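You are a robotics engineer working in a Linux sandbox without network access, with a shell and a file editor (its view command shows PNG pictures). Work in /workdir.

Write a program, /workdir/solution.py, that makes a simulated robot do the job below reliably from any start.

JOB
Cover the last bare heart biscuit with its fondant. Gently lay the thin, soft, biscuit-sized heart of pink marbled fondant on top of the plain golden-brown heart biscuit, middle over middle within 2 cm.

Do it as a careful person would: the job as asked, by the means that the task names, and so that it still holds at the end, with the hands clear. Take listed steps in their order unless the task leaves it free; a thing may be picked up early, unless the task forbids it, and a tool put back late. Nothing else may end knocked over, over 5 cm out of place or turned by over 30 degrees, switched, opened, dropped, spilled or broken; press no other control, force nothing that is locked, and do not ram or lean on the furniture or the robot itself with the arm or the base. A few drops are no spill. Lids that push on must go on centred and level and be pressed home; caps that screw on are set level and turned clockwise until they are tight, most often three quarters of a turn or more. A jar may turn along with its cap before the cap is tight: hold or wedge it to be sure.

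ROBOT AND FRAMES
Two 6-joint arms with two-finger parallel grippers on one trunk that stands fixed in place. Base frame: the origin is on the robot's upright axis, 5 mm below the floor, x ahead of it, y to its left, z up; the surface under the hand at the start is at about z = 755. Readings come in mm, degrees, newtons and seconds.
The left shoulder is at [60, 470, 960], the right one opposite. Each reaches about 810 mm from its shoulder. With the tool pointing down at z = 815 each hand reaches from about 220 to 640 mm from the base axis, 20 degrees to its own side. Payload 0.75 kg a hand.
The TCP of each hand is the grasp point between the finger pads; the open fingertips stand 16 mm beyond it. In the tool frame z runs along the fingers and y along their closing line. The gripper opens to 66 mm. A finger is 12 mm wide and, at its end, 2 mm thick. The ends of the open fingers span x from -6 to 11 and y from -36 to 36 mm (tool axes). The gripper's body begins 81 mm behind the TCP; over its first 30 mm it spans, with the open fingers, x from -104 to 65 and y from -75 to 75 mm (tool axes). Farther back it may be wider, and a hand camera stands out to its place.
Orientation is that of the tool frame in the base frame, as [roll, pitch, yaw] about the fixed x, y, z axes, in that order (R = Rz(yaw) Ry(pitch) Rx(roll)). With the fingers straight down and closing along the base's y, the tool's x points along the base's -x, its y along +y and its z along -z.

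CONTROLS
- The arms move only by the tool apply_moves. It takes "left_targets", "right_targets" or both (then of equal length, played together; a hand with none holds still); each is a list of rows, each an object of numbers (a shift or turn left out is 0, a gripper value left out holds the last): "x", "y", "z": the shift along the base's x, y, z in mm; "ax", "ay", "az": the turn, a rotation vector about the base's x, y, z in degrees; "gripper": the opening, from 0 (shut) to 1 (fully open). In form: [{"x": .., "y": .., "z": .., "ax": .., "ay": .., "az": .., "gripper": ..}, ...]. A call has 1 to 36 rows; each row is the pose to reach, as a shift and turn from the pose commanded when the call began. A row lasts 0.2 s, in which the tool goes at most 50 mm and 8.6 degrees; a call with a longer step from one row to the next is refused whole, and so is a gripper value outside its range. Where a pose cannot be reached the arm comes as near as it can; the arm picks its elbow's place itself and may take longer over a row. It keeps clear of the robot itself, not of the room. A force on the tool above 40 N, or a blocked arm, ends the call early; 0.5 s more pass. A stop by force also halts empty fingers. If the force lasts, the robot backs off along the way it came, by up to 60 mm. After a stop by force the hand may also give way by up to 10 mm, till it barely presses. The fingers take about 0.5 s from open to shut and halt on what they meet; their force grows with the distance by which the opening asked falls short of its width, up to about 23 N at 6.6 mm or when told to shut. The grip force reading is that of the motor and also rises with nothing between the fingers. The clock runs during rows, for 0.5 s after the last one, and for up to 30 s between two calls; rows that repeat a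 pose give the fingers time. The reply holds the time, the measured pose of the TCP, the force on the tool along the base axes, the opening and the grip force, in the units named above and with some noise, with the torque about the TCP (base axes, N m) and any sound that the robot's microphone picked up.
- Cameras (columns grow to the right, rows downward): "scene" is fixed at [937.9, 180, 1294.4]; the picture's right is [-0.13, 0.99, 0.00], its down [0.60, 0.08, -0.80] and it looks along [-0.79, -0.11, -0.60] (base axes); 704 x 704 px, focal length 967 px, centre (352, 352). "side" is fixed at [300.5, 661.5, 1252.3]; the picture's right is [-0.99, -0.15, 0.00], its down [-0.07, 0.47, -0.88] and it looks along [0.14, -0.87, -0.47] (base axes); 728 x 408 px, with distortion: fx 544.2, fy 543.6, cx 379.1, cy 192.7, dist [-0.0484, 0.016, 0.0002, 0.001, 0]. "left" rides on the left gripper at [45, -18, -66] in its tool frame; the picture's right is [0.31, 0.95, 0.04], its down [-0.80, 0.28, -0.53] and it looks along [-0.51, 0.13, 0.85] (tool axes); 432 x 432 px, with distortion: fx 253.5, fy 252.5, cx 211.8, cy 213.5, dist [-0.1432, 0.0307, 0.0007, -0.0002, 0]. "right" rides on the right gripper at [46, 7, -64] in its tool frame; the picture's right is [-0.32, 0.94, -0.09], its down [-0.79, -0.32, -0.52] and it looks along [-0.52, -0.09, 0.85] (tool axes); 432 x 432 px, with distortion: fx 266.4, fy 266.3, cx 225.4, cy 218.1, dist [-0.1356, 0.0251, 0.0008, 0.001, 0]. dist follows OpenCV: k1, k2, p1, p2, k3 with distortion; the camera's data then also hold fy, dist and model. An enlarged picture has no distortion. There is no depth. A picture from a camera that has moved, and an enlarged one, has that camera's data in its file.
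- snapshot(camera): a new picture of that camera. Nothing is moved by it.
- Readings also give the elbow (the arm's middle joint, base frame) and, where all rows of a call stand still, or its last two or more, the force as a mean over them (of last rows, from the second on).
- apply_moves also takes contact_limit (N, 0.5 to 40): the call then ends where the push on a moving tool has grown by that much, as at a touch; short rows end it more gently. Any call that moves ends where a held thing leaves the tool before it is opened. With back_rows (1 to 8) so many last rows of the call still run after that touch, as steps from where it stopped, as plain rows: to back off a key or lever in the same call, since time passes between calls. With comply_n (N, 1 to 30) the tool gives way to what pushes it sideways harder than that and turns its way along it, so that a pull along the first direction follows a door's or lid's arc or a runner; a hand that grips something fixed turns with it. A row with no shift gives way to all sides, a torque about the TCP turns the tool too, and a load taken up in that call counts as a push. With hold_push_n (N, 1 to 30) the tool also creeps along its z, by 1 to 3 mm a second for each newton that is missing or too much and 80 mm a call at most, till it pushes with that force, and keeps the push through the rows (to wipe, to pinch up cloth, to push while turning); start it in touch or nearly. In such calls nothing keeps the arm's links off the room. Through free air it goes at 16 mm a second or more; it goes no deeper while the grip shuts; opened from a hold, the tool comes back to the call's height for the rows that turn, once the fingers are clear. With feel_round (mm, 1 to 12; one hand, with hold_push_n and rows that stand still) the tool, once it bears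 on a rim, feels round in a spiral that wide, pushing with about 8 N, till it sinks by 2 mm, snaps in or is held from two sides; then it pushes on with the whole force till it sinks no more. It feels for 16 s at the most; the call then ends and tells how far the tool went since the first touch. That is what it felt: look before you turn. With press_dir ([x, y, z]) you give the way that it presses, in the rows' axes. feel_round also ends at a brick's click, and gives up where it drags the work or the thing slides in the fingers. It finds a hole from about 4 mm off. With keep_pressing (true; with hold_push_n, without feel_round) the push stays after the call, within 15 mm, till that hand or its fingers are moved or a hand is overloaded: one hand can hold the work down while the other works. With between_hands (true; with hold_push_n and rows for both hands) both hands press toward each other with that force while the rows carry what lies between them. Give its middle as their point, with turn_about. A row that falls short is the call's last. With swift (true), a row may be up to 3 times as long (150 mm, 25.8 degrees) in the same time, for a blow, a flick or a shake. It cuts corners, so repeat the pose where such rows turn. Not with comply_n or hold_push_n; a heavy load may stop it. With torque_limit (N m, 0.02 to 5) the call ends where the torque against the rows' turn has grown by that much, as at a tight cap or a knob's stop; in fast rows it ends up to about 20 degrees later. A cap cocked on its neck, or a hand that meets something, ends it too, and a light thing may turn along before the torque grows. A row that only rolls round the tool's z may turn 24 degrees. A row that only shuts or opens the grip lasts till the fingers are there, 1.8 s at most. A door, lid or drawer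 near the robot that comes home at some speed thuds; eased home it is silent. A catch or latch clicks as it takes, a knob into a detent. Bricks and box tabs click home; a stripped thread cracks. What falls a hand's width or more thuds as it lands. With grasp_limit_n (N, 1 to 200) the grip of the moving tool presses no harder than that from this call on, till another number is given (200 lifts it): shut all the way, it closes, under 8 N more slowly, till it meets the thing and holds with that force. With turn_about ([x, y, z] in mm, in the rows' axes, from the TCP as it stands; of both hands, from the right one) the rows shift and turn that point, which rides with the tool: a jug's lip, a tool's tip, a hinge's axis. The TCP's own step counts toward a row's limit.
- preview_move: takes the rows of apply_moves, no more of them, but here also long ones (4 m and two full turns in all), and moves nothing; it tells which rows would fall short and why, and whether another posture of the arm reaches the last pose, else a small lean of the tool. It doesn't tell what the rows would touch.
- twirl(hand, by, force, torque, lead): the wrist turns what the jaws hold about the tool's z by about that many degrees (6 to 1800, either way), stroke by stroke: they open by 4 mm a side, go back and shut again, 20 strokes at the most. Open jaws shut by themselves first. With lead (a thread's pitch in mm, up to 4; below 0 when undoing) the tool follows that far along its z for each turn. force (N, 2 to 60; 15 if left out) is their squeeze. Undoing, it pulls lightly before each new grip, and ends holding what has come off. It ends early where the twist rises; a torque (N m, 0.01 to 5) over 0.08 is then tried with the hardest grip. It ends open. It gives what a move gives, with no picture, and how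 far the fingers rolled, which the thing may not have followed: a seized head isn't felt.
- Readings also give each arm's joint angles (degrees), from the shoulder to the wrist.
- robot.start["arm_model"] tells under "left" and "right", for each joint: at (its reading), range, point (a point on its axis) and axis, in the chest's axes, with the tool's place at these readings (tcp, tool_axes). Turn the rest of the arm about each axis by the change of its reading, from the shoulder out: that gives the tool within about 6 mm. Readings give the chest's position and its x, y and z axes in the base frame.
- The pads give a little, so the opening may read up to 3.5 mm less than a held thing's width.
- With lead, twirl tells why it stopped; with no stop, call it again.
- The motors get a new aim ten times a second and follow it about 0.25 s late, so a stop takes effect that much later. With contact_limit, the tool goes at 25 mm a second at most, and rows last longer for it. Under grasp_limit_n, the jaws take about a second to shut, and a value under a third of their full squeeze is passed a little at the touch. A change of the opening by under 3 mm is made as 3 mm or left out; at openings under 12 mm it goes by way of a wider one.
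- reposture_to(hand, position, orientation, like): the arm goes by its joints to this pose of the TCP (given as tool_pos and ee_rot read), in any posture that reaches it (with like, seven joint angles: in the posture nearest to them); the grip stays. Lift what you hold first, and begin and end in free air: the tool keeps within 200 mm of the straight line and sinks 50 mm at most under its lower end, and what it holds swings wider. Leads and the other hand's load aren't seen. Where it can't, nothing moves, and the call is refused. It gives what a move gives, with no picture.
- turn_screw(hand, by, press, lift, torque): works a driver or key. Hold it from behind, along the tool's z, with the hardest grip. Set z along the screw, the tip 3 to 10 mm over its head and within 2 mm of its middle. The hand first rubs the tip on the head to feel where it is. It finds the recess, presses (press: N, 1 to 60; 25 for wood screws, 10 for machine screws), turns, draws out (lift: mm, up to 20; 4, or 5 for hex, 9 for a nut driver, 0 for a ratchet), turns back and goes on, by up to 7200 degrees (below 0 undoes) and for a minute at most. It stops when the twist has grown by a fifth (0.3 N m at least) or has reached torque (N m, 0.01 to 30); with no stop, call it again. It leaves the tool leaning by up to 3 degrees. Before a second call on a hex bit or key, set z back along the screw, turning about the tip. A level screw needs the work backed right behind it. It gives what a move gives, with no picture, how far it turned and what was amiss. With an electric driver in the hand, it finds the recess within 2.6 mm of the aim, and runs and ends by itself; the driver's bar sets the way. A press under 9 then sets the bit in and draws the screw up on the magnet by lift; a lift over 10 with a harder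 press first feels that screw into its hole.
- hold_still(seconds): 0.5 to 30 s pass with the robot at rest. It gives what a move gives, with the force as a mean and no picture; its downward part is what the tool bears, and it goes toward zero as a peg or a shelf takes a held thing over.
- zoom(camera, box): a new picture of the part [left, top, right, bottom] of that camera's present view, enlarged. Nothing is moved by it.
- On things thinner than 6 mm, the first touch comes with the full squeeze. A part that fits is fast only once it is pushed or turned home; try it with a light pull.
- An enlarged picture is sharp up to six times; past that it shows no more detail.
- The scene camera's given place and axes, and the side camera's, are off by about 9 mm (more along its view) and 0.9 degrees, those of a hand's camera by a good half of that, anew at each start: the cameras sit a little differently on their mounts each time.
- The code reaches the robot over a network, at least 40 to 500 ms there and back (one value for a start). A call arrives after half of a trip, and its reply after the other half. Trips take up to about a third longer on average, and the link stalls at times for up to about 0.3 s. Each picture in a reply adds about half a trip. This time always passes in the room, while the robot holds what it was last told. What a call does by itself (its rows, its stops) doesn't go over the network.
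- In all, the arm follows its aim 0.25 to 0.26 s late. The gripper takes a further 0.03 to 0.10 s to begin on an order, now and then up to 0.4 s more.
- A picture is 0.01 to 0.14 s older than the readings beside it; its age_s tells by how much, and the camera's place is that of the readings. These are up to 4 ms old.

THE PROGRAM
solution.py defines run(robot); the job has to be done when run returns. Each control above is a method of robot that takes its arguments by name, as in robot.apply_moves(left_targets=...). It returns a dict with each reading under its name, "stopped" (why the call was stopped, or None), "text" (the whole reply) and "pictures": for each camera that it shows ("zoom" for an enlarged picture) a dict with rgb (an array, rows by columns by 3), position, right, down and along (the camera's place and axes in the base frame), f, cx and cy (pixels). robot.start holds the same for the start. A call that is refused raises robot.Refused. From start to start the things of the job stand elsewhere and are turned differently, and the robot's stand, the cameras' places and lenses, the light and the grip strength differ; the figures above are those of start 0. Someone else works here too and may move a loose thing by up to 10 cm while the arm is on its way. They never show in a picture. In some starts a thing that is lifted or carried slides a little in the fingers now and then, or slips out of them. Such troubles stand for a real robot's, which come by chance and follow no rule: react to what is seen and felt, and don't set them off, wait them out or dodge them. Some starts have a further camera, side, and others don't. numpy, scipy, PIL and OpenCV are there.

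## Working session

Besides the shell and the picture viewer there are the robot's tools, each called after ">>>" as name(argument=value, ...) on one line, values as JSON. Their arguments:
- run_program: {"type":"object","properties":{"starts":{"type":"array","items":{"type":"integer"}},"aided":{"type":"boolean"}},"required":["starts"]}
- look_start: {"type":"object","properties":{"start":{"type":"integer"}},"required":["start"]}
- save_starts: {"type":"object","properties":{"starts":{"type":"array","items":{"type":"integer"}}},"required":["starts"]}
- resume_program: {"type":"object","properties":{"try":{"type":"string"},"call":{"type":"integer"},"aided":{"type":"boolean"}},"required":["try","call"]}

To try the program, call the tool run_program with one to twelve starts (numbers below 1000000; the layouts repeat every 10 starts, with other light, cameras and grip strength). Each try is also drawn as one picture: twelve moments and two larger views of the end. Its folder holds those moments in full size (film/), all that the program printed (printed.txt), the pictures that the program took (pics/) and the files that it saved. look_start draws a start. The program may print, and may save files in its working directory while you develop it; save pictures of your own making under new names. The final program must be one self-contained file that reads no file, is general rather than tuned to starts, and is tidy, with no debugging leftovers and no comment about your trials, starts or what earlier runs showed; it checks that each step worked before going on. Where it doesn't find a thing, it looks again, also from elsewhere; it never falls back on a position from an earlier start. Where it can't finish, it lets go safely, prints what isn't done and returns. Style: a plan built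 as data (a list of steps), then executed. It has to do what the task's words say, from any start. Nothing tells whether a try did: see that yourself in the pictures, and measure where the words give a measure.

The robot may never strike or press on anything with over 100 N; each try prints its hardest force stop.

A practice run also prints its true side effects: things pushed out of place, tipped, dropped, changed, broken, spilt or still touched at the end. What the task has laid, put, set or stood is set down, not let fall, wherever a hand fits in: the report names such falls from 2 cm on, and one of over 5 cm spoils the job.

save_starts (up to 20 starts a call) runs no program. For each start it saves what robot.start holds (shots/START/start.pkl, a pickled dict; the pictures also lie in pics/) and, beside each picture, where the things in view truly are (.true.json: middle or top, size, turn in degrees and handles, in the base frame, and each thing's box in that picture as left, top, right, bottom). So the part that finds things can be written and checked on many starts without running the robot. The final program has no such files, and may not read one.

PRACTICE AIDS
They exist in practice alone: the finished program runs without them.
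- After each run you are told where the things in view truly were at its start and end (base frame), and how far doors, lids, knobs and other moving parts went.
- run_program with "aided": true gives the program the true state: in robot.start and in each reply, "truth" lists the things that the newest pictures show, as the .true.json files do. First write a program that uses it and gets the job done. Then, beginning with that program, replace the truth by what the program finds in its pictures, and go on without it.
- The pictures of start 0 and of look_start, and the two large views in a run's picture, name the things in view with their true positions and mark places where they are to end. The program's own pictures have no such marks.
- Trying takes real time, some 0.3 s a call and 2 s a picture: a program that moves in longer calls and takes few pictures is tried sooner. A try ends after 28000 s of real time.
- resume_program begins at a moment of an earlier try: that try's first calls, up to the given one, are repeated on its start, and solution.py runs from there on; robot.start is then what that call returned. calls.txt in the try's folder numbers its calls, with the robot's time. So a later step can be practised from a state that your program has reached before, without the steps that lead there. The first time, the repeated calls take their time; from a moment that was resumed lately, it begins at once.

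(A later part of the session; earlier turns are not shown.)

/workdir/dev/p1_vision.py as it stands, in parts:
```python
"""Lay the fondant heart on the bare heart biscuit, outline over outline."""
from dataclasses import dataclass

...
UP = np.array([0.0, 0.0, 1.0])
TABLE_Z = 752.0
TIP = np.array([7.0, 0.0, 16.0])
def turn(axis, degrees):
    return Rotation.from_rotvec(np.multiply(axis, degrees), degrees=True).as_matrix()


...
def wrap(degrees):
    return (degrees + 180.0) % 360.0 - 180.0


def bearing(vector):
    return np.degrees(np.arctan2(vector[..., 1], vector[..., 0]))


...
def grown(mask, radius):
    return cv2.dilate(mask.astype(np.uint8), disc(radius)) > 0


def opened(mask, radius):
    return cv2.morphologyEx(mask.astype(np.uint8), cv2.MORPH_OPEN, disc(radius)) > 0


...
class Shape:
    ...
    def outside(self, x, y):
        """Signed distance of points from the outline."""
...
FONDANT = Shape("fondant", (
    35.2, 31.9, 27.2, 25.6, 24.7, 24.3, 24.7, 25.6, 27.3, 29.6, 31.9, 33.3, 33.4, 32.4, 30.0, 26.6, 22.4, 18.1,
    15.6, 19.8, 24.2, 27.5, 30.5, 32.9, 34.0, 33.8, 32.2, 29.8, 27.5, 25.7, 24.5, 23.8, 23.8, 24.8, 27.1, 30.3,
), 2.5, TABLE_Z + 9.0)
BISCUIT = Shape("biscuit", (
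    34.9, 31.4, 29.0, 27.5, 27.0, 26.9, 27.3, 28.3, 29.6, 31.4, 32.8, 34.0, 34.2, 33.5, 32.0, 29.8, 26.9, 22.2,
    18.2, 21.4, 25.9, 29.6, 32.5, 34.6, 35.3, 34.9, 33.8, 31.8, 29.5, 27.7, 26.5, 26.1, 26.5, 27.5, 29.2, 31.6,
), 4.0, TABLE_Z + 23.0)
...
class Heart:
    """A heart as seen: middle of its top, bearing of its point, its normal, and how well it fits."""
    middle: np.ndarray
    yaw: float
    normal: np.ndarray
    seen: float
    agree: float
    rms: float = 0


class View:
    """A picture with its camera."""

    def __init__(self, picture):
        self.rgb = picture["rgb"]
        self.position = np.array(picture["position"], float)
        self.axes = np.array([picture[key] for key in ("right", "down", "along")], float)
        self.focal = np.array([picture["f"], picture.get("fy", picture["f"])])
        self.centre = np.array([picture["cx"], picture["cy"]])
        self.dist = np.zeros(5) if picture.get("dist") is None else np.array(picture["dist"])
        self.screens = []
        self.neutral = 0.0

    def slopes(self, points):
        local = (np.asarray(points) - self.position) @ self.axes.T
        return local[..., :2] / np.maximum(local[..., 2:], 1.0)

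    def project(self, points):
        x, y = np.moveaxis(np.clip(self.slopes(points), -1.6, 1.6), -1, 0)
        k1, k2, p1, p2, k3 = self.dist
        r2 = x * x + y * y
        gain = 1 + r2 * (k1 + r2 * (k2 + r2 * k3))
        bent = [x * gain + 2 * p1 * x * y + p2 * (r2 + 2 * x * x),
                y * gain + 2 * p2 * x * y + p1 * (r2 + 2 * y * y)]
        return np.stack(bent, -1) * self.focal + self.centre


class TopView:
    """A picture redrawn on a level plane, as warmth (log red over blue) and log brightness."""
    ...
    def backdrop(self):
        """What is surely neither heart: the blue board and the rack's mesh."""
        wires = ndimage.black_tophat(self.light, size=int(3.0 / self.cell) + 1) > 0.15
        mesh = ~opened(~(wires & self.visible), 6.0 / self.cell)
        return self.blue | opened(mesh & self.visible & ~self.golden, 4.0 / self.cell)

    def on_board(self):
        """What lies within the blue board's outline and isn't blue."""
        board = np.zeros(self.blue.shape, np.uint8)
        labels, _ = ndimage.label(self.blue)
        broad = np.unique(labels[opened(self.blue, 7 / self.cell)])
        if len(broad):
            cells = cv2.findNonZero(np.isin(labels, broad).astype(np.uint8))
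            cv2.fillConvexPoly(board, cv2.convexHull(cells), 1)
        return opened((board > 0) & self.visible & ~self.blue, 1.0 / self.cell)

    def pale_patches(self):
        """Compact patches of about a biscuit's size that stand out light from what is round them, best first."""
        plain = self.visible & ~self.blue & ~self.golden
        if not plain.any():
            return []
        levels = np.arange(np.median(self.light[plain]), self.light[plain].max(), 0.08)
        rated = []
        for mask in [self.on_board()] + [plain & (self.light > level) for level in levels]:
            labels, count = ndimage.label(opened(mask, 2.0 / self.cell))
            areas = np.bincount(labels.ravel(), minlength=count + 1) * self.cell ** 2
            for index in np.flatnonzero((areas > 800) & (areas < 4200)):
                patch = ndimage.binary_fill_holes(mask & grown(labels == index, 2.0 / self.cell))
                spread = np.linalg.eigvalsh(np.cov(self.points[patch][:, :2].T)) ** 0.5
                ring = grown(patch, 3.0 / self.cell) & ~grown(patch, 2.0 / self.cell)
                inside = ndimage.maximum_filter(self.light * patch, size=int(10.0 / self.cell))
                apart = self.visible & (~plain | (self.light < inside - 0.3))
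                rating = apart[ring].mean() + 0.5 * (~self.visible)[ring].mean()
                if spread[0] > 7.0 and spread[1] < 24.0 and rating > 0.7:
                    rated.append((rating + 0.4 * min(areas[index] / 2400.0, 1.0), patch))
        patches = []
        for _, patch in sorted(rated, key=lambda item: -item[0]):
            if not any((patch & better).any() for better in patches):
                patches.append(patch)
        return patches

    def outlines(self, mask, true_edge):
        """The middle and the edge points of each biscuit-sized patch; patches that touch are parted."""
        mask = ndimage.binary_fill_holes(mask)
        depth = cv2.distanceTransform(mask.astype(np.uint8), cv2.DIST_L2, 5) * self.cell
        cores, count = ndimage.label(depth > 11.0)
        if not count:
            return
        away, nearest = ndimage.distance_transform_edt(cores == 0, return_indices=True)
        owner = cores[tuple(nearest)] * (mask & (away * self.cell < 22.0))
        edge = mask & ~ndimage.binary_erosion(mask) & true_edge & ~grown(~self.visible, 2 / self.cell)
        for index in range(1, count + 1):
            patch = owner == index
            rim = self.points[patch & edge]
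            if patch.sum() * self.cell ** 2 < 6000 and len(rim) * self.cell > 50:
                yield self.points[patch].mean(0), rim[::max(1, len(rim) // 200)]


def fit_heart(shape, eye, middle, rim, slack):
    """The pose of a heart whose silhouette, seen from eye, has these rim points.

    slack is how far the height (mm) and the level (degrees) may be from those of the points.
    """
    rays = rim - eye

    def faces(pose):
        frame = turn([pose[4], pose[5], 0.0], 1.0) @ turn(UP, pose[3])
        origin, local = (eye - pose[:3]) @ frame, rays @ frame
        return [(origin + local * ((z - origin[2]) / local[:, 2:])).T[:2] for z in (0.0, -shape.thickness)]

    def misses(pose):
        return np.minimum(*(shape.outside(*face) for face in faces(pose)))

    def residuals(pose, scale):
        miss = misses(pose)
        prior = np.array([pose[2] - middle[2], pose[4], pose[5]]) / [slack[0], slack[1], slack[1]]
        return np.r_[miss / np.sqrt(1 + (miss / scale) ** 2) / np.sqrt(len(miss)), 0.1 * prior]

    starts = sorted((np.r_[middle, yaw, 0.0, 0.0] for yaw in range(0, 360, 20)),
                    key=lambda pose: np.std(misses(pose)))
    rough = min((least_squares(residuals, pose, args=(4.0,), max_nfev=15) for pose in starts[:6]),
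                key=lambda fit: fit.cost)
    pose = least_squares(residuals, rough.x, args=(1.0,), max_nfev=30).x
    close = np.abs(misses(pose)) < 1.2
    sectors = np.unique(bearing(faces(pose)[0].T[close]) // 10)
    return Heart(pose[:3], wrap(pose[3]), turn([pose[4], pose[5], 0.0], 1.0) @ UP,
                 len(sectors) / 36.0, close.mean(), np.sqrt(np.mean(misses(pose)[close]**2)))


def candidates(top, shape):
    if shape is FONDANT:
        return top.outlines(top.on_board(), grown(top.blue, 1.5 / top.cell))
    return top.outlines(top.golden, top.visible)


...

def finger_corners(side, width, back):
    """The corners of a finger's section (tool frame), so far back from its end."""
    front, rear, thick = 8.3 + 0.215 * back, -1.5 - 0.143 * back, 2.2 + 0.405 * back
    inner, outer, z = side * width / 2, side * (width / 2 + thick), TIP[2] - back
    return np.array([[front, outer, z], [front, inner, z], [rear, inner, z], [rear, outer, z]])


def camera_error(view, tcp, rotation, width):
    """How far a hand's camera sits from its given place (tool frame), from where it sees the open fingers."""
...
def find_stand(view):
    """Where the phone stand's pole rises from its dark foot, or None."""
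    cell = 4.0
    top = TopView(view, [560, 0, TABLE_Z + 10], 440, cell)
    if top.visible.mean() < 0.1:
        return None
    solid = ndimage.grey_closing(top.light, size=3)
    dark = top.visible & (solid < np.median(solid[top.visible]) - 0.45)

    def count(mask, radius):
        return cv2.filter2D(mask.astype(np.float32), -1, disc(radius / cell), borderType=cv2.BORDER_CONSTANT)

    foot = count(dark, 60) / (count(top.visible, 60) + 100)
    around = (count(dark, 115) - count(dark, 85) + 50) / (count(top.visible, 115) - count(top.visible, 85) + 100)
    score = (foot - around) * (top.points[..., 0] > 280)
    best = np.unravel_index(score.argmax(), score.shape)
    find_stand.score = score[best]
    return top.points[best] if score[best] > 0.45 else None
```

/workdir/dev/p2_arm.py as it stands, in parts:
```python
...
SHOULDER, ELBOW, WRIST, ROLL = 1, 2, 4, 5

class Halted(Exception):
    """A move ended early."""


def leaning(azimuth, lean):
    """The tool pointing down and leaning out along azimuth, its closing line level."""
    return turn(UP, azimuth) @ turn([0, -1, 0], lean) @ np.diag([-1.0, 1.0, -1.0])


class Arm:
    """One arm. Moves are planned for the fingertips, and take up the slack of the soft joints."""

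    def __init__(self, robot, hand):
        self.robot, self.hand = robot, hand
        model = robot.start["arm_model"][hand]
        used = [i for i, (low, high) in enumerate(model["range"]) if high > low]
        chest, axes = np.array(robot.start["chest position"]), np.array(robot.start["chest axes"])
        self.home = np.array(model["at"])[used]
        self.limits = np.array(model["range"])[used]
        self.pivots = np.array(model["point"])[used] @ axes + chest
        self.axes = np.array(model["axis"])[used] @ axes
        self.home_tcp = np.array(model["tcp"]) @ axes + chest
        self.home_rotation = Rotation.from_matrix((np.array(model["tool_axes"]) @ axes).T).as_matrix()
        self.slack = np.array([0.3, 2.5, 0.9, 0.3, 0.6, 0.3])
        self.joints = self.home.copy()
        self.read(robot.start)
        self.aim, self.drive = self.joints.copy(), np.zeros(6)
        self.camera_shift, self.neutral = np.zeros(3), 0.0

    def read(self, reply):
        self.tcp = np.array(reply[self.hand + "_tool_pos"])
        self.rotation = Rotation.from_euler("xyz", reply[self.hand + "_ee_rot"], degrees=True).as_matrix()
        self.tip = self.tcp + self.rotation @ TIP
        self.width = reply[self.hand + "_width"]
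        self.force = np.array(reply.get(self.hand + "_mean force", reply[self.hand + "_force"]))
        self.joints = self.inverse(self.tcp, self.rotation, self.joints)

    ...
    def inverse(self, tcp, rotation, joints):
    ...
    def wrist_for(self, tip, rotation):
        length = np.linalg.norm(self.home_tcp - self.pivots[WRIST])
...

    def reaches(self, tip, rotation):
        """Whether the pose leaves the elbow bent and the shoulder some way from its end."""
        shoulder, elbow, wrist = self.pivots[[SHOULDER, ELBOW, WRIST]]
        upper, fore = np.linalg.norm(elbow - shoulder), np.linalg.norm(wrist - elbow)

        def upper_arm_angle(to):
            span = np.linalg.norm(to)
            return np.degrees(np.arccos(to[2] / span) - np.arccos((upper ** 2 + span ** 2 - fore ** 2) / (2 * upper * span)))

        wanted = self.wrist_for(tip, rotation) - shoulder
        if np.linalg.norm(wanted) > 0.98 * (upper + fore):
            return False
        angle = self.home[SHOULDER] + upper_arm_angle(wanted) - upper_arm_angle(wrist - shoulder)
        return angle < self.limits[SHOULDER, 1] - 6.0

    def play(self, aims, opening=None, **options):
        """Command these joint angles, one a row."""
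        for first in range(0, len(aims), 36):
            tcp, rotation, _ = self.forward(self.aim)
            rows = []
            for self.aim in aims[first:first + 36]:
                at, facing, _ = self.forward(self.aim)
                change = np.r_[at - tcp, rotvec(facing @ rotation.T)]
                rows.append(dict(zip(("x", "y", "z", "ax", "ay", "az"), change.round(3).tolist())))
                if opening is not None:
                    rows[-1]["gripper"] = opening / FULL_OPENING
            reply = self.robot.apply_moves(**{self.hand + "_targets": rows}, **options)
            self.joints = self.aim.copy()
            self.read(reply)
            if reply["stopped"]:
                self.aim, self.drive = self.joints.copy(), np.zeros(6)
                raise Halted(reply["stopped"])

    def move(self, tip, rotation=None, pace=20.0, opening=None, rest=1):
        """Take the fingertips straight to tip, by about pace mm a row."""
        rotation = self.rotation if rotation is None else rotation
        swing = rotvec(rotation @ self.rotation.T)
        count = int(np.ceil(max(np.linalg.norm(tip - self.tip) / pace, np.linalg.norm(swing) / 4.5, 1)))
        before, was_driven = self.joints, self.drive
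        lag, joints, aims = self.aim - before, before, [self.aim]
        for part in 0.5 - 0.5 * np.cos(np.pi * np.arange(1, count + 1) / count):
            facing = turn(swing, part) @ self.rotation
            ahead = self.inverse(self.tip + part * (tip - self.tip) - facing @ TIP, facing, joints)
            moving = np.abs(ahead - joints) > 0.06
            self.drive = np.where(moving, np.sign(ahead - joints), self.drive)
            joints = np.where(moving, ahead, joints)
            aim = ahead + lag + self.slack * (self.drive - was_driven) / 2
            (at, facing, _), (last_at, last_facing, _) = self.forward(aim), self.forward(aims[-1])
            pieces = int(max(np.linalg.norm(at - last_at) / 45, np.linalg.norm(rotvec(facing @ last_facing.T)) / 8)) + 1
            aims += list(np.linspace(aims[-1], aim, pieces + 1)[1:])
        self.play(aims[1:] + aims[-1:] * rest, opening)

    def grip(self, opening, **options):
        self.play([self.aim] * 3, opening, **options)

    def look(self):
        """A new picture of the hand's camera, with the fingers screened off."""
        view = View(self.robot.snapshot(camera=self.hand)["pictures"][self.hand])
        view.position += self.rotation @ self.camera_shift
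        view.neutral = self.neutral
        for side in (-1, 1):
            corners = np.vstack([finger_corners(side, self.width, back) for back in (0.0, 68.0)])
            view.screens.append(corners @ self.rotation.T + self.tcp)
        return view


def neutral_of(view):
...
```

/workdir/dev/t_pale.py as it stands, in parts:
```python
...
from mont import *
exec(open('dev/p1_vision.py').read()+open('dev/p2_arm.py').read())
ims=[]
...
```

View /workdir/dev/m.png

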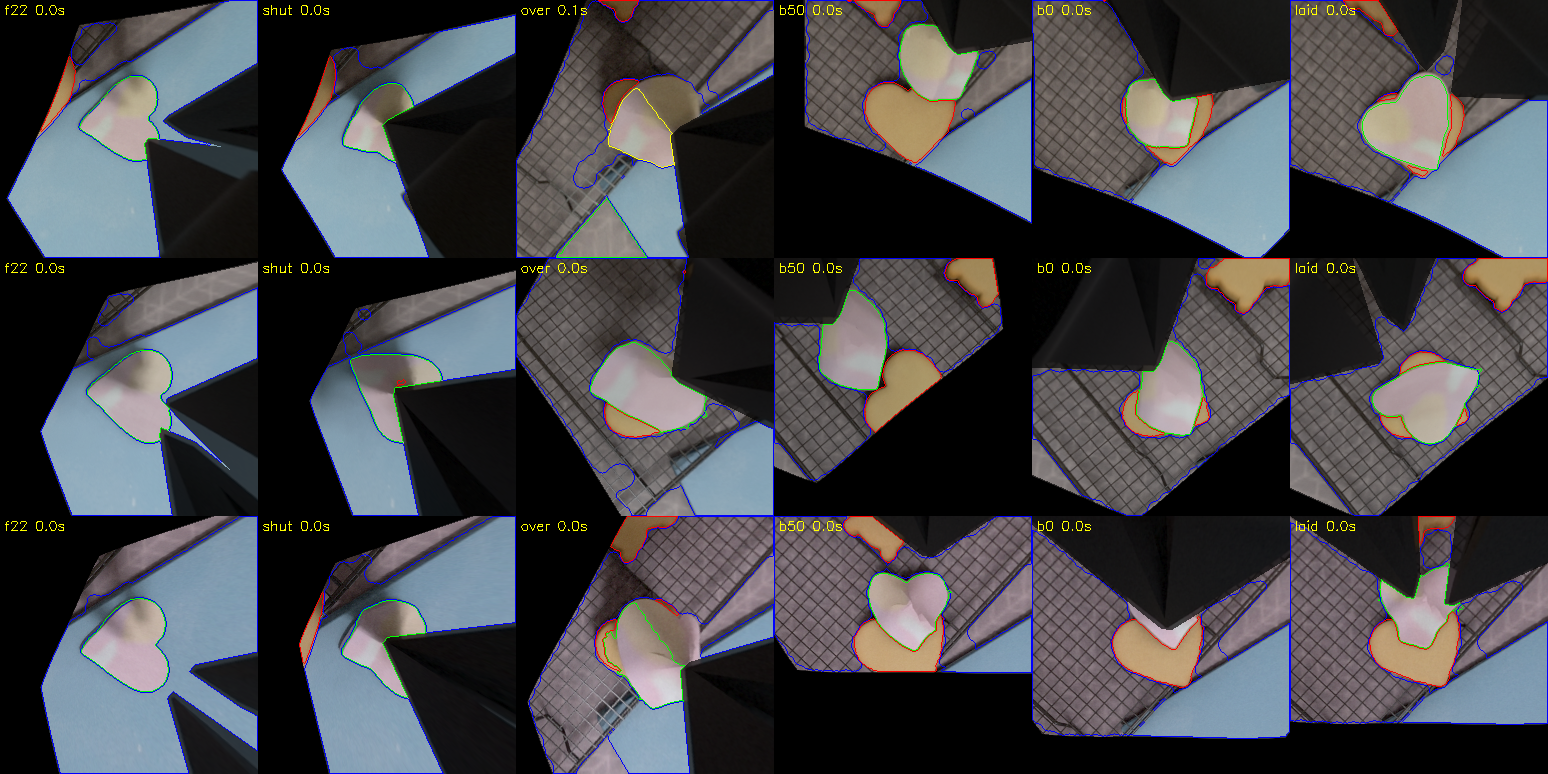

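```bash
cd /workdir; python3 - <<'E'
import pickle
s=pickle.load(open('shots/0/start.pkl','rb'));print(s['arm_model']['left']['range'],s['arm_model']['left']['axis'][-1],s['arm_model']['right']['axis'][-1])
p='dev/p1_vision.py';s=open(p).read()
s=s.replace("return opened((board > 0) & self.visible & ~self.blue, 1.0 / self.cell)","return board > 0")
s=s.replace('''"""What lies within the blue board's outline and isn't blue."""''','''"""What lies within the blue board's outline."""''')
s=s.replace("for mask in [self.on_board()] + [plain","for mask in [plain & self.on_board()] + [plain")
s=s.replace("""            areas = np.bincount(labels.ravel(), minlength=count + 1) * self.cell ** 2
""","""            areas = np.bincount(labels.ravel()) * self.cell ** 2
            areas[np.r_[0, labels[0], labels[-1], labels[:, 0], labels[:, -1]]] = 0
""").replace("labels, count = ndimage.label(opened(mask, 2.0","labels, _ = ndimage.label(opened(mask, 2.0")
a=s.index("    def outlines(");b=s.index("def fit_heart")
s=s[:a]+'''    def golden_patches(self):
        """The biscuits, those that touch parted from each other."""
        mask = ndimage.binary_fill_holes(self.golden)
        cores, count = ndimage.label(ndimage.distance_transform_edt(mask) * self.cell > 11.0)
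        away, nearest = ndimage.distance_transform_edt(cores == 0, return_indices=True)
        owner = cores[tuple(nearest)] * (mask & (away * self.cell < 24.0))
        return [owner == index for index in range(1, count + 1)]

    def rim(self, patch):
        """Points on the patch's edge, leaving out where it goes out of sight."""
        edge = patch & ~ndimage.binary_erosion(patch, border_value=1) & ~grown(~self.visible, 2.0 / self.cell)
        return self.points[edge][::max(1, edge.sum() // 150)]


'''+s[b:]
a=s.index("def candidates(");b=s.index("def finger_corners")
s=s[:a]+'''def fit_patches(top, shape, patches):
    """The hearts that fit these patches, the best fit first."""
    outlines = [(patch, top.rim(patch)) for patch in patches if patch.sum() * top.cell ** 2 < 6000]
    hearts = [fit_heart(shape, top, patch, rim) for patch, rim in outlines if len(rim) > 40]
    return sorted(hearts, key=lambda heart: -heart.seen * heart.agree)


def find_biscuit(top):
    """The bare heart biscuit, or None."""
    hearts = fit_patches(top, BISCUIT, top.golden_patches())
    return next((heart for heart in hearts if heart.seen > 0.55 and heart.agree > 0.72), None)


def find_fondant(top, handled):
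    """The fondant, or None. Once it has been handled, it need not have its shape."""
    hearts = fit_patches(top, FONDANT, top.pale_patches())
    return next((heart for heart in hearts if handled or (heart.seen > 0.55 and heart.agree > 0.65)), None)


'''+s[b:]
a=s.index("def fit_heart");b=s.index("    def faces(pose)")
s=s[:a]+'''def fit_heart(shape, top, patch, rim):
    """The pose of a heart whose silhouette has these rim points."""
    eye, slack, middle = top.view.position, top.view.slack, top.points[patch].mean(0)
    rays = rim - eye

'''+s[b:]
s=s.replace("np.array([pose[2] - middle[2], pose[4], pose[5]]) / [slack[0], slack[1], slack[1]]","np.array([pose[2] - middle[2], pose[4], pose[5]]) / slack")
s=s.replace("close.mean(), np.sqrt(np.mean(misses(pose)[close]**2)))","close.mean(), top, patch)").replace("    rms: float = 0\n",'    top: "TopView"\n    patch: np.ndarray\n')
s=s.replace('''    """A picture with its camera."""

    def __init__(self, picture):''','''    """A picture with its camera. slack is how far off it may see height (mm) and level (degrees)."""

    def __init__(self, picture, slack=(6.0, 0.7, 0.7)):
        self.slack = slack''')
s=s.replace("    find_stand.score = score[best]\n","").replace("score[best] > 0.45","score[best] > 0.55")
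s+='''

def swing_between(before, after, pivot):
    """By how many degrees the marbled fondant has turned about pivot from one sighting to the next."""
    angles = np.radians(np.arange(0, 360, 3))
    rings = pivot[:2] + np.arange(10, 38, 2)[:, None, None] * np.stack([np.cos(angles), np.sin(angles)], -1)

    def pattern(heart):
        top = heart.top
        marbling = np.where(heart.patch, top.warmth - np.median(top.warmth[heart.patch]), -0.3)
        cells = ((rings - top.points[0, 0, :2]) / top.cell).T
        return ndimage.map_coordinates(np.where(top.visible, marbling, np.nan).T, cells, order=0, cval=np.nan)

    old, new = pattern(before), pattern(after)
    return 3 * min(range(-30, 31), key=lambda k: np.nanmean((np.roll(old, k, 0) - new) ** 2))


def track_biscuit(view, biscuit):
    """The shift that best fits a partly hidden biscuit, and the share of its outline that shows no biscuit."""
    top = TopView(view, biscuit.middle, 60, 0.75)
    x, y, _ = np.moveaxis((top.points - biscuit.middle) @ turn(UP, biscuit.yaw), -1, 0)
    outline = (BISCUIT.outside(x, y) < 0).astype(np.float32)
    outline /= outline.sum()
    golden, missing = (cv2.filter2D(mask.astype(np.float32), -1, outline) for mask in (top.golden, top.backdrop()))
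    score = np.where(np.hypot(x, y) < 14, golden - missing - 0.003 * np.hypot(x, y), -np.inf)
    best = np.unravel_index(score.argmax(), score.shape)
    return top.points[best] - biscuit.middle, missing[best]
'''
open(p,'w').write(s)

p='dev/p2_arm.py';s=open(p).read()
s=s.replace('''class Halted(Exception):
    """A move ended early."""''','''class Failed(Exception):
    """A step didn't work."""''').replace("raise Halted(reply[\"stopped\"])","raise Failed(f\"a move was stopped: {reply['stopped']}\")")
s=s.replace("self.limits[SHOULDER, 1] - 6.0","self.limits[SHOULDER, 1] - 4.5")
s=s.replace('''    def grip(self''','''    def roll(self, degrees):
        """Turn the last joint alone."""
        parts = eased(int(abs(degrees) / 4.5) + 1)
        self.play([self.aim + part * degrees * np.eye(6)[ROLL] for part in parts])

    def grip(self''')
s=s.replace("0.5 - 0.5 * np.cos(np.pi * np.arange(1, count + 1) / count):","eased(count):")
s=s.replace('''class Arm:''','''def eased(count):
    """Parts of a way, one a row, that start and end slowly."""
    return 0.5 - 0.5 * np.cos(np.pi * np.arange(1, count + 1) / count)


class Arm:''')
s=s.replace('["pictures"][self.hand])','["pictures"][self.hand], slack=(8.0, 3.0, 3.0))')
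open(p,'w').write(s)
E
cat > dev/p3_job.py <<'E'


PINCH = 14.0
GRIP_FORCE = 4.0
CARRY_HEIGHT = 36.0
BISCUIT_OVER_FONDANT = 14.5
MOST_TILT = 90.0
POLE_TO_ARM, POLE_TO_HAND = 90.0, 180.0


def log(*a):
    pass


def flat(vector):
    return vector * [1.0, 1.0, 0.0]


def apart(one, other):
    return np.linalg.norm(flat(one - other))


def nearest_on(start, end, point):
    """The point of a straight way that is nearest to an upright line through point."""
    way = flat(end - start)
    return start + (end - start) * np.clip((point - start) @ way / max(way @ way, 1.0), 0.0, 1.0)


class Job:
    """What is known of the scene, and the steps that work on it."""

    def __init__(self, robot):
        self.robot = robot
        self.arms = [Arm(robot, hand) for hand in ("left", "right")]
        self.fixed = [camera for camera in ("scene", "side") if camera in robot.start["pictures"]]
        self.neutral = {camera: neutral_of(View(picture)) for camera, picture in robot.start["pictures"].items()}
        self.arm = self.fondant = self.biscuit = self.pole = self.hold = self.board_level = None

    def fixed_views(self):
        for camera in self.fixed:
            view = View(self.robot.snapshot(camera=camera)["pictures"][camera])
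            view.neutral = self.neutral[camera]
            yield view

    def posture(self, arm, tip, least_lean=0):
        """The most upright rotation in which the arm reaches tip clear of the stand's pole, or None."""
        shoulder = arm.pivots[SHOULDER]
        for lean in range(least_lean, 54, 2):
            for aside in sorted(range(-70, 71, 10), key=abs):
                rotation = leaning(bearing(tip - shoulder) + aside, lean)
                if not (arm.reaches(tip, rotation) and arm.reaches(tip + 50 * UP, rotation)):
                    continue
                if self.pole is None:
                    return rotation
                link = nearest_on(shoulder, arm.wrist_for(tip, rotation), self.pole)
                if apart(link, self.pole) > POLE_TO_ARM and apart(tip - 110 * rotation[:, 2], self.pole) > 135:
                    return rotation
        return None

    def travel(self, arm, tip, rotation=None, opening=None):
        """A long move that gives the stand's pole a wide berth."""
        if self.pole is not None:
            for end in (arm.tip, tip):
                near = nearest_on(arm.tip, end, self.pole)
                gap = apart(near, self.pole)
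                if gap < POLE_TO_HAND - 15 and apart(near, tip) > 20:
                    arm.move(near + flat(near - self.pole) * (POLE_TO_HAND / gap - 1))
        arm.move(tip, rotation, opening=opening)

    def park(self, arm):
        place = np.array([220.0, np.copysign(250.0, arm.pivots[SHOULDER, 1]), 990.0])
        if np.linalg.norm(arm.tip - place) > 60:
            self.rise(arm)
            self.travel(arm, place, leaning(0, 0))

    def rise(self, arm):
        """Take the hand up and back from the work, and unwind its wrist."""
        if arm.tip[2] < TABLE_Z + 130:
            inward = flat(arm.pivots[SHOULDER] - arm.tip)
            arm.move(arm.tip + 20 * UP, pace=6)
            arm.move(flat(arm.tip) + (TABLE_Z + 160) * UP + 30 * inward / np.linalg.norm(inward))
            arm.roll(-arm.joints[ROLL])

    def touch(self, level, doubt, firmness):
        """Lower the fingertips in small steps until they bear lightly on what lies within doubt of level."""
        arm, step = self.arm, 1.2
        free, trail = arm.force[2], 0.0
        while arm.tip[2] > level - doubt - 15:
            before = arm.tip[2]
            arm.move(arm.tip - step * UP, rest=2)
            trail = max(0.0, trail + step - (before - arm.tip[2]) - 0.1)
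            load = trail + arm.force[2] - free
            near = arm.tip[2] < level + doubt
            log('   t %.1f trail %.1f F %.1f load %.1f' % (arm.tip[2] - level, trail, arm.force[2], load))
            if load > (firmness if near else firmness + 7):
                return
            if trail < 0.3:
                free = arm.force[2]
        raise Failed("the fingertips met nothing")

    def holds(self, view):
        """Whether something other than board, rack or biscuit shows right under the fingertips."""
        below = self.arm.tip - 8 * UP
        top = TopView(view, below, 30, 0.5)
        spot = top.visible & (np.linalg.norm(top.points - below, axis=-1) < 13)
        share = (top.backdrop() | top.golden)[spot].mean()
        log('holds', share)
        return share < 0.7

    def release(self):
        """Open the fingers on the fondant, which spreads the pinch out again, and lift them off."""
        arm = self.arm
        closing = arm.rotation[:, 1]
        arm.move(arm.tip + closing * np.clip(4 * closing[2], -1, 1) * PINCH / 2, opening=PINCH + 2, rest=4)
        self.hold = None
        log('SPY open')
        arm.move(arm.tip + 20 * UP, pace=4)

    def put_down(self):
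        """Set the fondant down where the hand is, if it holds it."""
        if self.hold is not None:
            self.arm.move(flat(self.arm.tip) + (self.board_level + 26) * UP, pace=4, rest=2)
            self.touch(self.board_level + 6, 14, 5)
            self.release()

    def search(self, find, last, height):
        """Look for a heart round its last known place: from here, by the fixed cameras, then from other sides."""
        arm = self.arm
        inward = bearing(arm.pivots[SHOULDER] - last)
        for aside in (None, 0, 90, -90, 180):
            if aside is not None:
                tip = last + turn(UP, inward + aside) @ [85.0, 0.0, height]
                rotation = self.posture(arm, tip)
                if rotation is None:
                    continue
                arm.move(tip, rotation, pace=10)
            for view in itertools.chain([arm.look()], self.fixed_views()):
                heart = find(TopView(view, last, 160, 1.0))
                log('search', aside, view.rgb.shape, heart and heart.middle)
                if heart:
                    heart.middle = heart.top.points[heart.patch].mean(0)
                    return heart
        return None

    def survey(self):
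        views = list(self.fixed_views())
        for arm in self.arms:
            arm.neutral = self.neutral[arm.hand]
            arm.camera_shift, _ = camera_error(View(self.robot.start["pictures"][arm.hand]), arm.tcp, arm.rotation, arm.width)
        views.append(self.arms[1].look())
        poles = [pole for pole in map(find_stand, views) if pole is not None]
        self.pole = np.median(poles, axis=0) if poles else None
        for view in views:
            self.fondant = self.fondant or find_fondant(TopView(view, [540, 0, FONDANT.rough_top], 280, 1.0), False)
            self.biscuit = self.biscuit or find_biscuit(TopView(view, [540, 0, BISCUIT.rough_top], 280, 1.0))
        log('survey', self.pole, self.fondant and self.fondant.middle, self.biscuit and self.biscuit.middle)
        if not (self.fondant and self.biscuit):
            raise Failed("the two hearts weren't both seen")

    def choose_hand(self):
        self.put_down()

        def uprightness(arm):
            rotations = [self.posture(arm, heart.middle) for heart in (self.fondant, self.biscuit)]
            log(arm.hand, [r if r is None else round(np.degrees(np.arccos(-r[2, 2]))) for r in rotations])
            return min(0.0 if rotation is None else -rotation[2, 2] for rotation in rotations)

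        idle, self.arm = sorted(self.arms, key=uprightness)
        if not uprightness(self.arm):
            raise Failed("neither hand reaches both hearts")
        self.park(idle)

    def sight_fondant(self):
        arm, handled = self.arm, self.board_level is not None
        distances = [85, 42, 30]
        for _ in range(9):
            last = self.fondant
            rotation = self.posture(arm, last.middle, 10)
            if rotation is None:
                raise Failed("the fondant is out of this hand's reach")
            if len(distances) < 3 and not handled:
                rotation = turn(np.cross(UP, rotation[:, 1]), np.degrees(rotation[:, 1] @ last.normal)) @ rotation
            self.travel(arm, last.middle - rotation @ [15, 0, distances.pop(0) + 10 * handled], rotation, PINCH)
            heart = find_fondant(TopView(arm.look(), last.middle, 85, 0.5), handled)
            if heart is None:
                distances = [85, 42, 30]
                heart = self.search(lambda top: find_fondant(top, handled), last.middle, 90)
                if heart is None:
                    raise Failed("the fondant wasn't found")
            elif len(distances) < 2 and apart(heart.middle, last.middle) > 12:
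                distances = [42, 30]
            if handled:
                self.settle(heart)
            self.fondant = heart
            log('F', heart.middle, heart.yaw, heart.seen, heart.agree, heart.patch.sum() * heart.top.cell ** 2)
            if not distances:
                return
        raise Failed("the fondant doesn't stay in one place")

    def settle(self, heart):
        """Place a handled fondant by what it lies on, since its outline no longer tells its height."""
        top = heart.top
        ring = grown(heart.patch, 4 / top.cell) & ~grown(heart.patch, 2 / top.cell) & top.visible
        on_board = top.on_board()[heart.patch].mean()
        level = self.board_level + 11 * (1 - on_board) + 6 * min(1.0, 3 * top.golden[ring].mean())
        heart.middle = middle_at(heart, level)

    def pinch(self):
        arm, heart, handled = self.arm, self.fondant, self.board_level is not None
        rotation, doubt = arm.rotation, 8 if handled else 3.5
        arm.move(heart.middle + (doubt + 13) * UP, rotation, pace=4)
        arm.move(heart.middle + (doubt + 3) * UP, rotation, pace=3, rest=2)
        self.touch(heart.middle[2], doubt, 7)
        if not handled:
            self.board_level = arm.tip[2]
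        heart.middle = middle_at(heart, arm.tip[2]) if handled else heart.middle
        arm.grip(0.0, grasp_limit_n=GRIP_FORCE)
        arm.grip(0.0)
        pinched = find_fondant(TopView(arm.look(), arm.tip, 60, 0.5), True)
        swing = swing_between(heart, pinched, arm.tip) if pinched else 0.0
        self.hold = Hold(arm.rotation, heart.yaw + swing, turn(UP, swing) @ flat(heart.middle - arm.tip))
        log('pinched', swing, self.hold.offset, arm.width, 'lean', np.degrees(np.arccos(-arm.rotation[2, 2])), 'twist', wrap(heart.yaw - bearing(arm.rotation[:, 1])))

    def check_hold(self):
        """A picture from the hand, after making sure by it that the fondant still hangs there."""
        view = self.arm.look()
        if self.hold is None or not self.holds(view):
            self.hold = None
            self.fondant.middle += flat(self.arm.tip - self.fondant.middle) / 2
            raise Failed("the fondant isn't in the fingers")
        self.fondant.middle += flat(self.arm.tip - self.fondant.middle)
        return view

    def lift(self):
        arm = self.arm
        start, rotation = flat(arm.tip), arm.rotation
        arm.move(arm.tip + 18 * UP, pace=3)
        arm.move(start + (self.board_level + BISCUIT_OVER_FONDANT + CARRY_HEIGHT) * UP, rotation, pace=5)
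        log('SPY lifted')
        self.check_hold()

    def sight_biscuit(self):
        arm = self.arm
        if self.hold is None:
            raise Failed("the fondant isn't in the fingers")
        level = self.board_level + BISCUIT_OVER_FONDANT
        for _ in range(5):
            last = flat(self.biscuit.middle) + level * UP
            outward = turn(UP, bearing(last - arm.pivots[SHOULDER]))
            beside = [last + outward @ [8.0, side, CARRY_HEIGHT] for side in (-62.0, 62.0)]
            beside = [tip for tip in beside if self.posture(arm, tip - 30 * UP) is not None]
            if not beside:
                raise Failed("the biscuit is out of this hand's reach")
            tip = min(beside, key=lambda tip: apart(tip, arm.tip))
            arm.move(tip, self.posture(arm, tip - 30 * UP), pace=7)
            heart = find_biscuit(TopView(self.check_hold(), last, 85, 0.5))
            log('B', heart and (heart.middle, heart.yaw, heart.seen, heart.agree, heart.middle - last), arm.tip - tip)
            if heart and apart(heart.middle, last) < 30:
                self.biscuit = heart
                return
            self.biscuit = heart or self.search(find_biscuit, last, CARRY_HEIGHT) or self.biscuit
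        raise Failed("the biscuit wasn't found")

    def roll_to_match(self, upright):
        """The roll from this rotation that best turns the held heart like the biscuit."""
        arm, hold = self.arm, self.hold
        wrist = arm.inverse(self.biscuit.middle - upright @ TIP, upright, arm.joints)[ROLL]
        body = np.array([[x, y, -97.0] for x in (-104, 65) for y in (-75, 75)])

        def cost(roll):
            rotation = upright @ turn(UP, roll)
            tilt = np.degrees(np.arccos(min(1.0, rotation[2] @ hold.rotation[2])))
            low = 15.0 - (body @ rotation[2]).min()
            return abs(wrap(hold.yaw + hold.turned(rotation) - self.biscuit.yaw)) + 30 * max(0, tilt - MOST_TILT, low)

        return min(np.arange(arm.limits[ROLL, 0] + 6, arm.limits[ROLL, 1] - 6) - wrist, key=cost)

    def line_up(self):
        arm, biscuit = self.arm, self.biscuit
        upright = self.posture(arm, biscuit.middle)
        if upright is None:
            raise Failed("the biscuit is out of this hand's reach")
        arm.move(biscuit.middle + CARRY_HEIGHT * UP, upright, pace=7)
        roll = self.roll_to_match(upright)
        arm.roll(roll)
        self.placing = upright @ turn(UP, roll)
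        log('roll', roll, 'lean', np.degrees(np.arccos(-upright[2, 2])), 'left', wrap(self.hold.yaw + self.hold.turned(self.placing) - self.biscuit.yaw), arm.tip - biscuit.middle)
        log('SPY rolled')

    def lay(self):
        arm, biscuit, rotation = self.arm, self.biscuit, self.placing
        offset = turn(UP, self.hold.turned(rotation)) @ self.hold.offset
        arm.move(biscuit.middle - offset + 30 * UP, rotation, pace=4)
        shift, missing = track_biscuit(self.check_hold(), biscuit)
        log('track', shift, missing)
        if missing > 0.08 or np.linalg.norm(shift) > 10:
            raise Failed("the biscuit has moved")
        biscuit.middle = biscuit.middle + shift
        arm.move(biscuit.middle - offset + 19 * UP, rotation, pace=3)
        arm.move(biscuit.middle - offset + 9 * UP, rotation, pace=3, rest=2)
        self.touch(biscuit.middle[2] + FONDANT.thickness, 6, 5)
        log('SPY down', arm.tip - biscuit.middle + offset)
        self.release()

    def inspect(self):
        arm, biscuit = self.arm, self.biscuit
        arm.move(biscuit.middle - arm.rotation @ [12, 0, 70], pace=8)
        view = arm.look()
        heart = find_fondant(TopView(view, biscuit.middle + FONDANT.thickness * UP, 85, 0.5), True)
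        if heart is None:
            raise Failed("the fondant isn't seen on the biscuit")
        heart.middle = middle_at(heart, biscuit.middle[2] + FONDANT.thickness)
        self.fondant = heart
        shift, missing = track_biscuit(view, biscuit)
        miss = apart(heart.middle, biscuit.middle + shift)
        log('RESULT miss', miss, heart.middle - biscuit.middle - shift, 'shift', shift, missing, 'yaw', wrap(heart.yaw - biscuit.yaw), 'agree', heart.agree, 'area', heart.patch.sum() * .25)
        if missing > 0.08 or miss > 12:
            raise Failed("the fondant isn't middle over middle on the biscuit")

    def withdraw(self):
        self.rise(self.arm)


@dataclass
class Hold:
    """The tool's rotation at the pinch, and the fondant's bearing and offset from the fingertips then."""
    rotation: np.ndarray
    yaw: float
    offset: np.ndarray

    def turned(self, rotation):
        """How far the fondant has turned about the upright once the tool has this rotation."""
        x, y, z, w = Rotation.from_matrix(rotation @ self.rotation.T).as_quat()
        return 2 * np.degrees(np.arctan2(z, w))


def middle_at(heart, level):
    """Where the middle of a heart's patch is if it lies at this height."""
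    eye = heart.top.view.position
    ray = heart.top.points[heart.patch].mean(0) - eye
    return eye + ray * (level - eye[2]) / ray[2]


@dataclass(frozen=True)
class Step:
    name: str
    action: object
    fall_back_to: str


PLAN = [
    Step("find the two hearts", Job.survey, "find the two hearts"),
    Step("choose a hand", Job.choose_hand, "find the two hearts"),
    Step("sight the fondant", Job.sight_fondant, "choose a hand"),
    Step("pinch the fondant", Job.pinch, "choose a hand"),
    Step("lift the fondant", Job.lift, "choose a hand"),
    Step("sight the biscuit", Job.sight_biscuit, "choose a hand"),
    Step("line the fondant up", Job.line_up, "sight the biscuit"),
    Step("lay the fondant", Job.lay, "sight the biscuit"),
    Step("inspect the result", Job.inspect, "choose a hand"),
    Step("take the hand away", Job.withdraw, "take the hand away"),
]


def run(robot):
    job, names = Job(robot), [step.name for step in PLAN]
    index = failures = 0
    while index < len(PLAN) and failures < 10:
        step = PLAN[index]
        try:
            step.action(job)
            index += 1
        except (Failed, robot.Refused) as trouble:
            print(f"{step.name}: {trouble}")
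            index, failures = names.index(step.fall_back_to), failures + 1
    print("done" if index == len(PLAN) else "not done")
E
sed -i 's/^from dataclasses import dataclass/import itertools\nfrom dataclasses import dataclass/' dev/p1_vision.py
cat > dev/dbg2.py <<'E'


import pickle,traceback
SPY=True
_run=run;_S={}
def _fmt(x):
    if isinstance(x,np.ndarray): return '['+' '.join('%.1f'%v for v in x.ravel())+']'
    if isinstance(x,(float,np.floating)): return '%.2f'%x if abs(x)<2 else '%.1f'%x
    if isinstance(x,(tuple,list)): return '('+' '.join(map(_fmt,x))+')'
    return str(x)
def _truth(r,name):
    for x in r.get('truth') or []:
        if x['name']==name: return x
def _zoom(cam,P,half=60):
    robot=_S['robot'];v=View(robot.start['pictures'][cam])
    u,w=v.project(P);h=half*v.focal[0]/np.linalg.norm(P-v.position)
    H,W=v.rgb.shape[:2];u=np.clip(u,h,W-h);w=np.clip(w,h,H-h)
    return robot.zoom(camera=cam,box=[int(u-h),int(w-h),int(u+h),int(w+h)])
def log(*a):
    s=' '.join(map(_fmt,a))
    if s.startswith('SPY') and SPY:
        r=_zoom('scene',_S['job'].arm.tip-10*UP);t=_truth(r,'fondant heart');b=_truth(r,'plain heart biscuit')
        s+=' TRUE '+_fmt(t and (t['centre'],t['top_z'],min(c[2] for c in t['corners'])))+_fmt(b and b['centre'])+' tip '+_fmt(_S['job'].arm.tip)
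    open('log.txt','a').write(s+'\n')
_print=print
def print(*a):
    _print(*a);log('>>',*a)
_init=Job.__init__
def _i(self,robot): _init(self,robot);_S.update(job=self,robot=robot,views=[])
Job.__init__=_i
_look=Arm.look
def _l(self):
    v=_look(self);_S['views'].append(dict(view=v.__dict__,tip=self.tip,R=self.rotation,tag=traceback.extract_stack()[-2].name,B=_S['job'].biscuit and (_S['job'].biscuit.middle,_S['job'].biscuit.yaw),F=_S['job'].fondant and _S['job'].fondant.middle.copy()));return v
Arm.look=_l
def run(robot):
    try: _run(robot)
    finally: pickle.dump(_S['views'],open('data.pkl','wb'))
    _zoom('scene',_S['job'].biscuit.middle,60)
E
cat dev/p1_vision.py dev/p2_arm.py dev/p3_job.py dev/dbg2.py > solution.py
cat > dev/t_survey.py <<'E'
import json,pickle,sys,time
exec(open('dev/p1_vision.py').read()+open('dev/p2_arm.py').read()+open('dev/p3_job.py').read())
np.set_printoptions(precision=0,suppress=True)
class R:
    def snapshot(s,camera): return s.start
for i in range(20):
    r=R();r.start=pickle.load(open(f'shots/{i}/start.pkl','rb'))
    T={t['name']:t for t in json.load(open(f'shots/{i}/pics/000_scene.true.json'))['things']}
    t=time.time();j=Job(r);j.survey()
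    print(i,j.fondant.middle-T['fondant heart']['centre'],'%.2f'%j.fondant.agree,j.fondant.top.view.rgb.shape[0],j.biscuit.middle-T['plain heart biscuit']['centre'],'%.2f'%j.biscuit.agree,j.biscuit.top.view.rgb.shape[0],(j.pole-T['phone stand']['centre'])[:2],[[(lambda r:r if r is None else round(np.degrees(np.arccos(-r[2,2]))))(j.posture(a,h.middle)) for h in(j.fondant,j.biscuit)] for a in j.arms],'%.1fs'%(time.time()-t))
E
python3 dev/t_survey.py
```

```text
[[-175.0, 175.0], [-104.0, 70.0], [0.0, 0.0], [2.0, 178.0], [-175.0, 175.0], [-105.0, 126.0], [-175.0, 175.0]] [0.0073, -0.0071, 0.9999] [0.0001, -0.0013, -1.0]
0 [ -8.  10. -11.] 1.00 704 [-2. 15. -5.] 0.93 704 [-6.  4.] [[14, 0], [None, 36]] 1.4s
1 [-6. -9. -2.] 1.00 704 [ 0. -7.  7.] 0.81 704 [-4. 11.] [[36, 14], [34, 22]] 1.4s
2 [-12.  -4. -14.] 1.00 704 [-10.  -2.  -5.] 0.95 704 [-2.  4.] [[None, 20], [22, 0]] 1.4s
3 [-18.  -5. -18.] 1.00 704 [-15.  -4. -14.] 0.92 704 [ -4. -13.] [[28, 8], [52, 22]] 1.2s
4 [  5.   7. -12.] 1.00 704 [  7.   9. -12.] 0.91 704 [-6. -2.] [[36, 10], [None, 30]] 1.5s
5 [ 9. -9. -4.] 1.00 704 [ 9. -7. -2.] 0.94 704 [11. -1.] [[None, 28], [42, 40]] 1.2s
6 [-30.  11. -18.] 0.99 704 [-17.  10.  -7.] 0.81 704 [-5. 14.] [[32, 8], [38, 4]] 1.1s
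7 [-1. -9. -2.] 1.00 704 [ 1. -7.  2.] 0.91 704 [13. -3.] [[None, 20], [30, 12]] 1.1s
8 [-1. 12. -1.] 1.00 704 [-1.  9.  4.] 0.97 704 [ 3. 14.] [[14, 0], [None, 12]] 1.4s
9 [  3.  -9. -21.] 0.96 704 [  7. -18. -11.] 0.82 704 [ 2. 15.] [[46, 10], [38, 6]] 1.4s
10 [ -7.  10. -14.] 0.99 704 [-2. 13. -8.] 0.95 704 [ 2. 12.] [[16, 0], [None, 36]] 1.4s
11 [-6.  1. -4.] 1.00 704 [ 3. -4.  3.] 0.99 704 [12.  3.] [[34, 14], [36, 24]] 1.3s
12 [-26.  23. -14.] 1.00 704 [-18.  22.  -1.] 0.84 704 [ 2. 16.] [[None, 14], [20, 0]] 1.4s
13 [11.  1. -5.] 1.00 704 [12.  1. -5.] 0.89 704 [ -8. -11.] [[34, 12], [None, 28]] 1.3s
14 [-14.  -1. -17.] 0.99 704 [ -8.   4. -10.] 0.78 704 [-2. -2.] [[32, 8], [42, 24]] 1.5s
15 [14.  4.  3.] 1.00 704 [14.  8.  5.] 0.92 704 [7. 9.] [[None, 26], [48, 44]] 1.3s
16 [  7. -15. -10.] 1.00 704 [  8. -14.  -2.] 0.98 704 [ -8. -10.] [[None, 16], [44, 4]] 1.1s
17 [-4. 11. -5.] 1.00 704 [ 1. 13.  1.] 0.89 704 [ 9. 13.] [[46, 16], [36, 16]] 1.2s
18 [-20.   8.   1.] 1.00 704 [-22.   6.   6.] 0.92 704 [-9. 30.] [[12, 0], [None, 10]] 1.3s
19 [-10.  -0.   3.] 1.00 704 [-10.   1.   9.] 0.97 704 [2. 7.] [[34, 4], [26, 8]] 1.2s
```

```bash
cd /workdir; python3 - <<'E'
p='dev/p2_arm.py';s=open(p).read()
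s=s.replace("        self.slack = np.array(","""        if self.axes[ROLL] @ self.home_rotation[:, 2] < 0:
            self.axes[ROLL], self.home[ROLL] = -self.axes[ROLL], -self.home[ROLL]
        self.slack = np.array(""")
open(p,'w').write(s)
p='dev/p3_job.py';s=open(p).read()
s=s.replace("""            raise Failed("the two hearts weren't both seen")
""","""            raise Failed("the two hearts weren't both seen")
        for heart in (self.fondant, self.biscuit):
            heart.middle[2] = heart.top.points[0, 0, 2]
""").replace("range(least_lean, 54, 2)","range(least_lean, 58, 2)")
open(p,'w').write(s)
E
cat dev/p1_vision.py dev/p2_arm.py dev/p3_job.py dev/dbg2.py > solution.py
sed -i "s/,'%.2f'%j.fondant.agree,j.fondant.top.view.rgb.shape\[0\],j.biscuit.*\[:2\],\[\[/,middle_at(j.fondant,761)-T['fondant heart']['centre'],[[/" dev/t_survey.py; python3 dev/t_survey.py | cut -c1-80
```

```text
0 [-8. 10. -3.] [-2. 12. -3.] [[14, 0], [None, 36]] 1.5s
1 [-6. -9. 12.] [-1. -4. 12.] [[34, 14], [34, 22]] 1.4s
2 [-12.  -4.   0.] [-7. -3.  0.] [[None, 20], [22, 0]] 1.5s
3 [-18.  -5.   3.] [-6.  1.  3.] [[26, 8], [48, 22]] 1.3s
4 [5. 7. 5.] [ 8. -9.  5.] [[34, 10], [48, 28]] 1.5s
5 [ 9. -9.  2.] [ 14. -11.   2.] [[None, 28], [42, 38]] 1.2s
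6 [-30.  11.  -4.] [-13.  15.  -4.] [[30, 8], [36, 4]] 1.1s
7 [-1. -9.  8.] [  8. -13.   8.] [[52, 20], [30, 12]] 1.2s
8 [-1. 12.  7.] [3. 8. 7.] [[14, 0], [None, 12]] 1.3s
9 [ 3. -9.  4.] [ 14. -23.   4.] [[40, 10], [34, 6]] 1.3s
10 [-7. 10. -3.] [-3.  9. -3.] [[14, 0], [None, 34]] 1.4s
11 [-6.  1. 12.] [ 7. -5. 12.] [[32, 14], [34, 24]] 1.3s
12 [-26.  23.   0.] [-16.  15.   0.] [[52, 14], [20, 0]] 1.5s
13 [11.  1.  3.] [11. -4.  3.] [[32, 12], [None, 28]] 1.3s
14 [-14.  -1.   5.] [-3.  2.  5.] [[30, 8], [38, 24]] 1.4s
15 [14.  4.  2.] [14.  5.  2.] [[None, 26], [48, 44]] 1.3s
16 [  7. -15.  -4.] [  9. -13.  -4.] [[52, 16], [42, 4]] 1.1s
17 [-4. 11.  8.] [5. 5. 8.] [[42, 16], [34, 16]] 1.3s
18 [-20.   8.   7.] [-14.   9.   7.] [[12, 0], [None, 10]] 1.4s
19 [-10.  -0.   4.] [-9.  0.  4.] [[34, 4], [26, 8]] 1.2s
```

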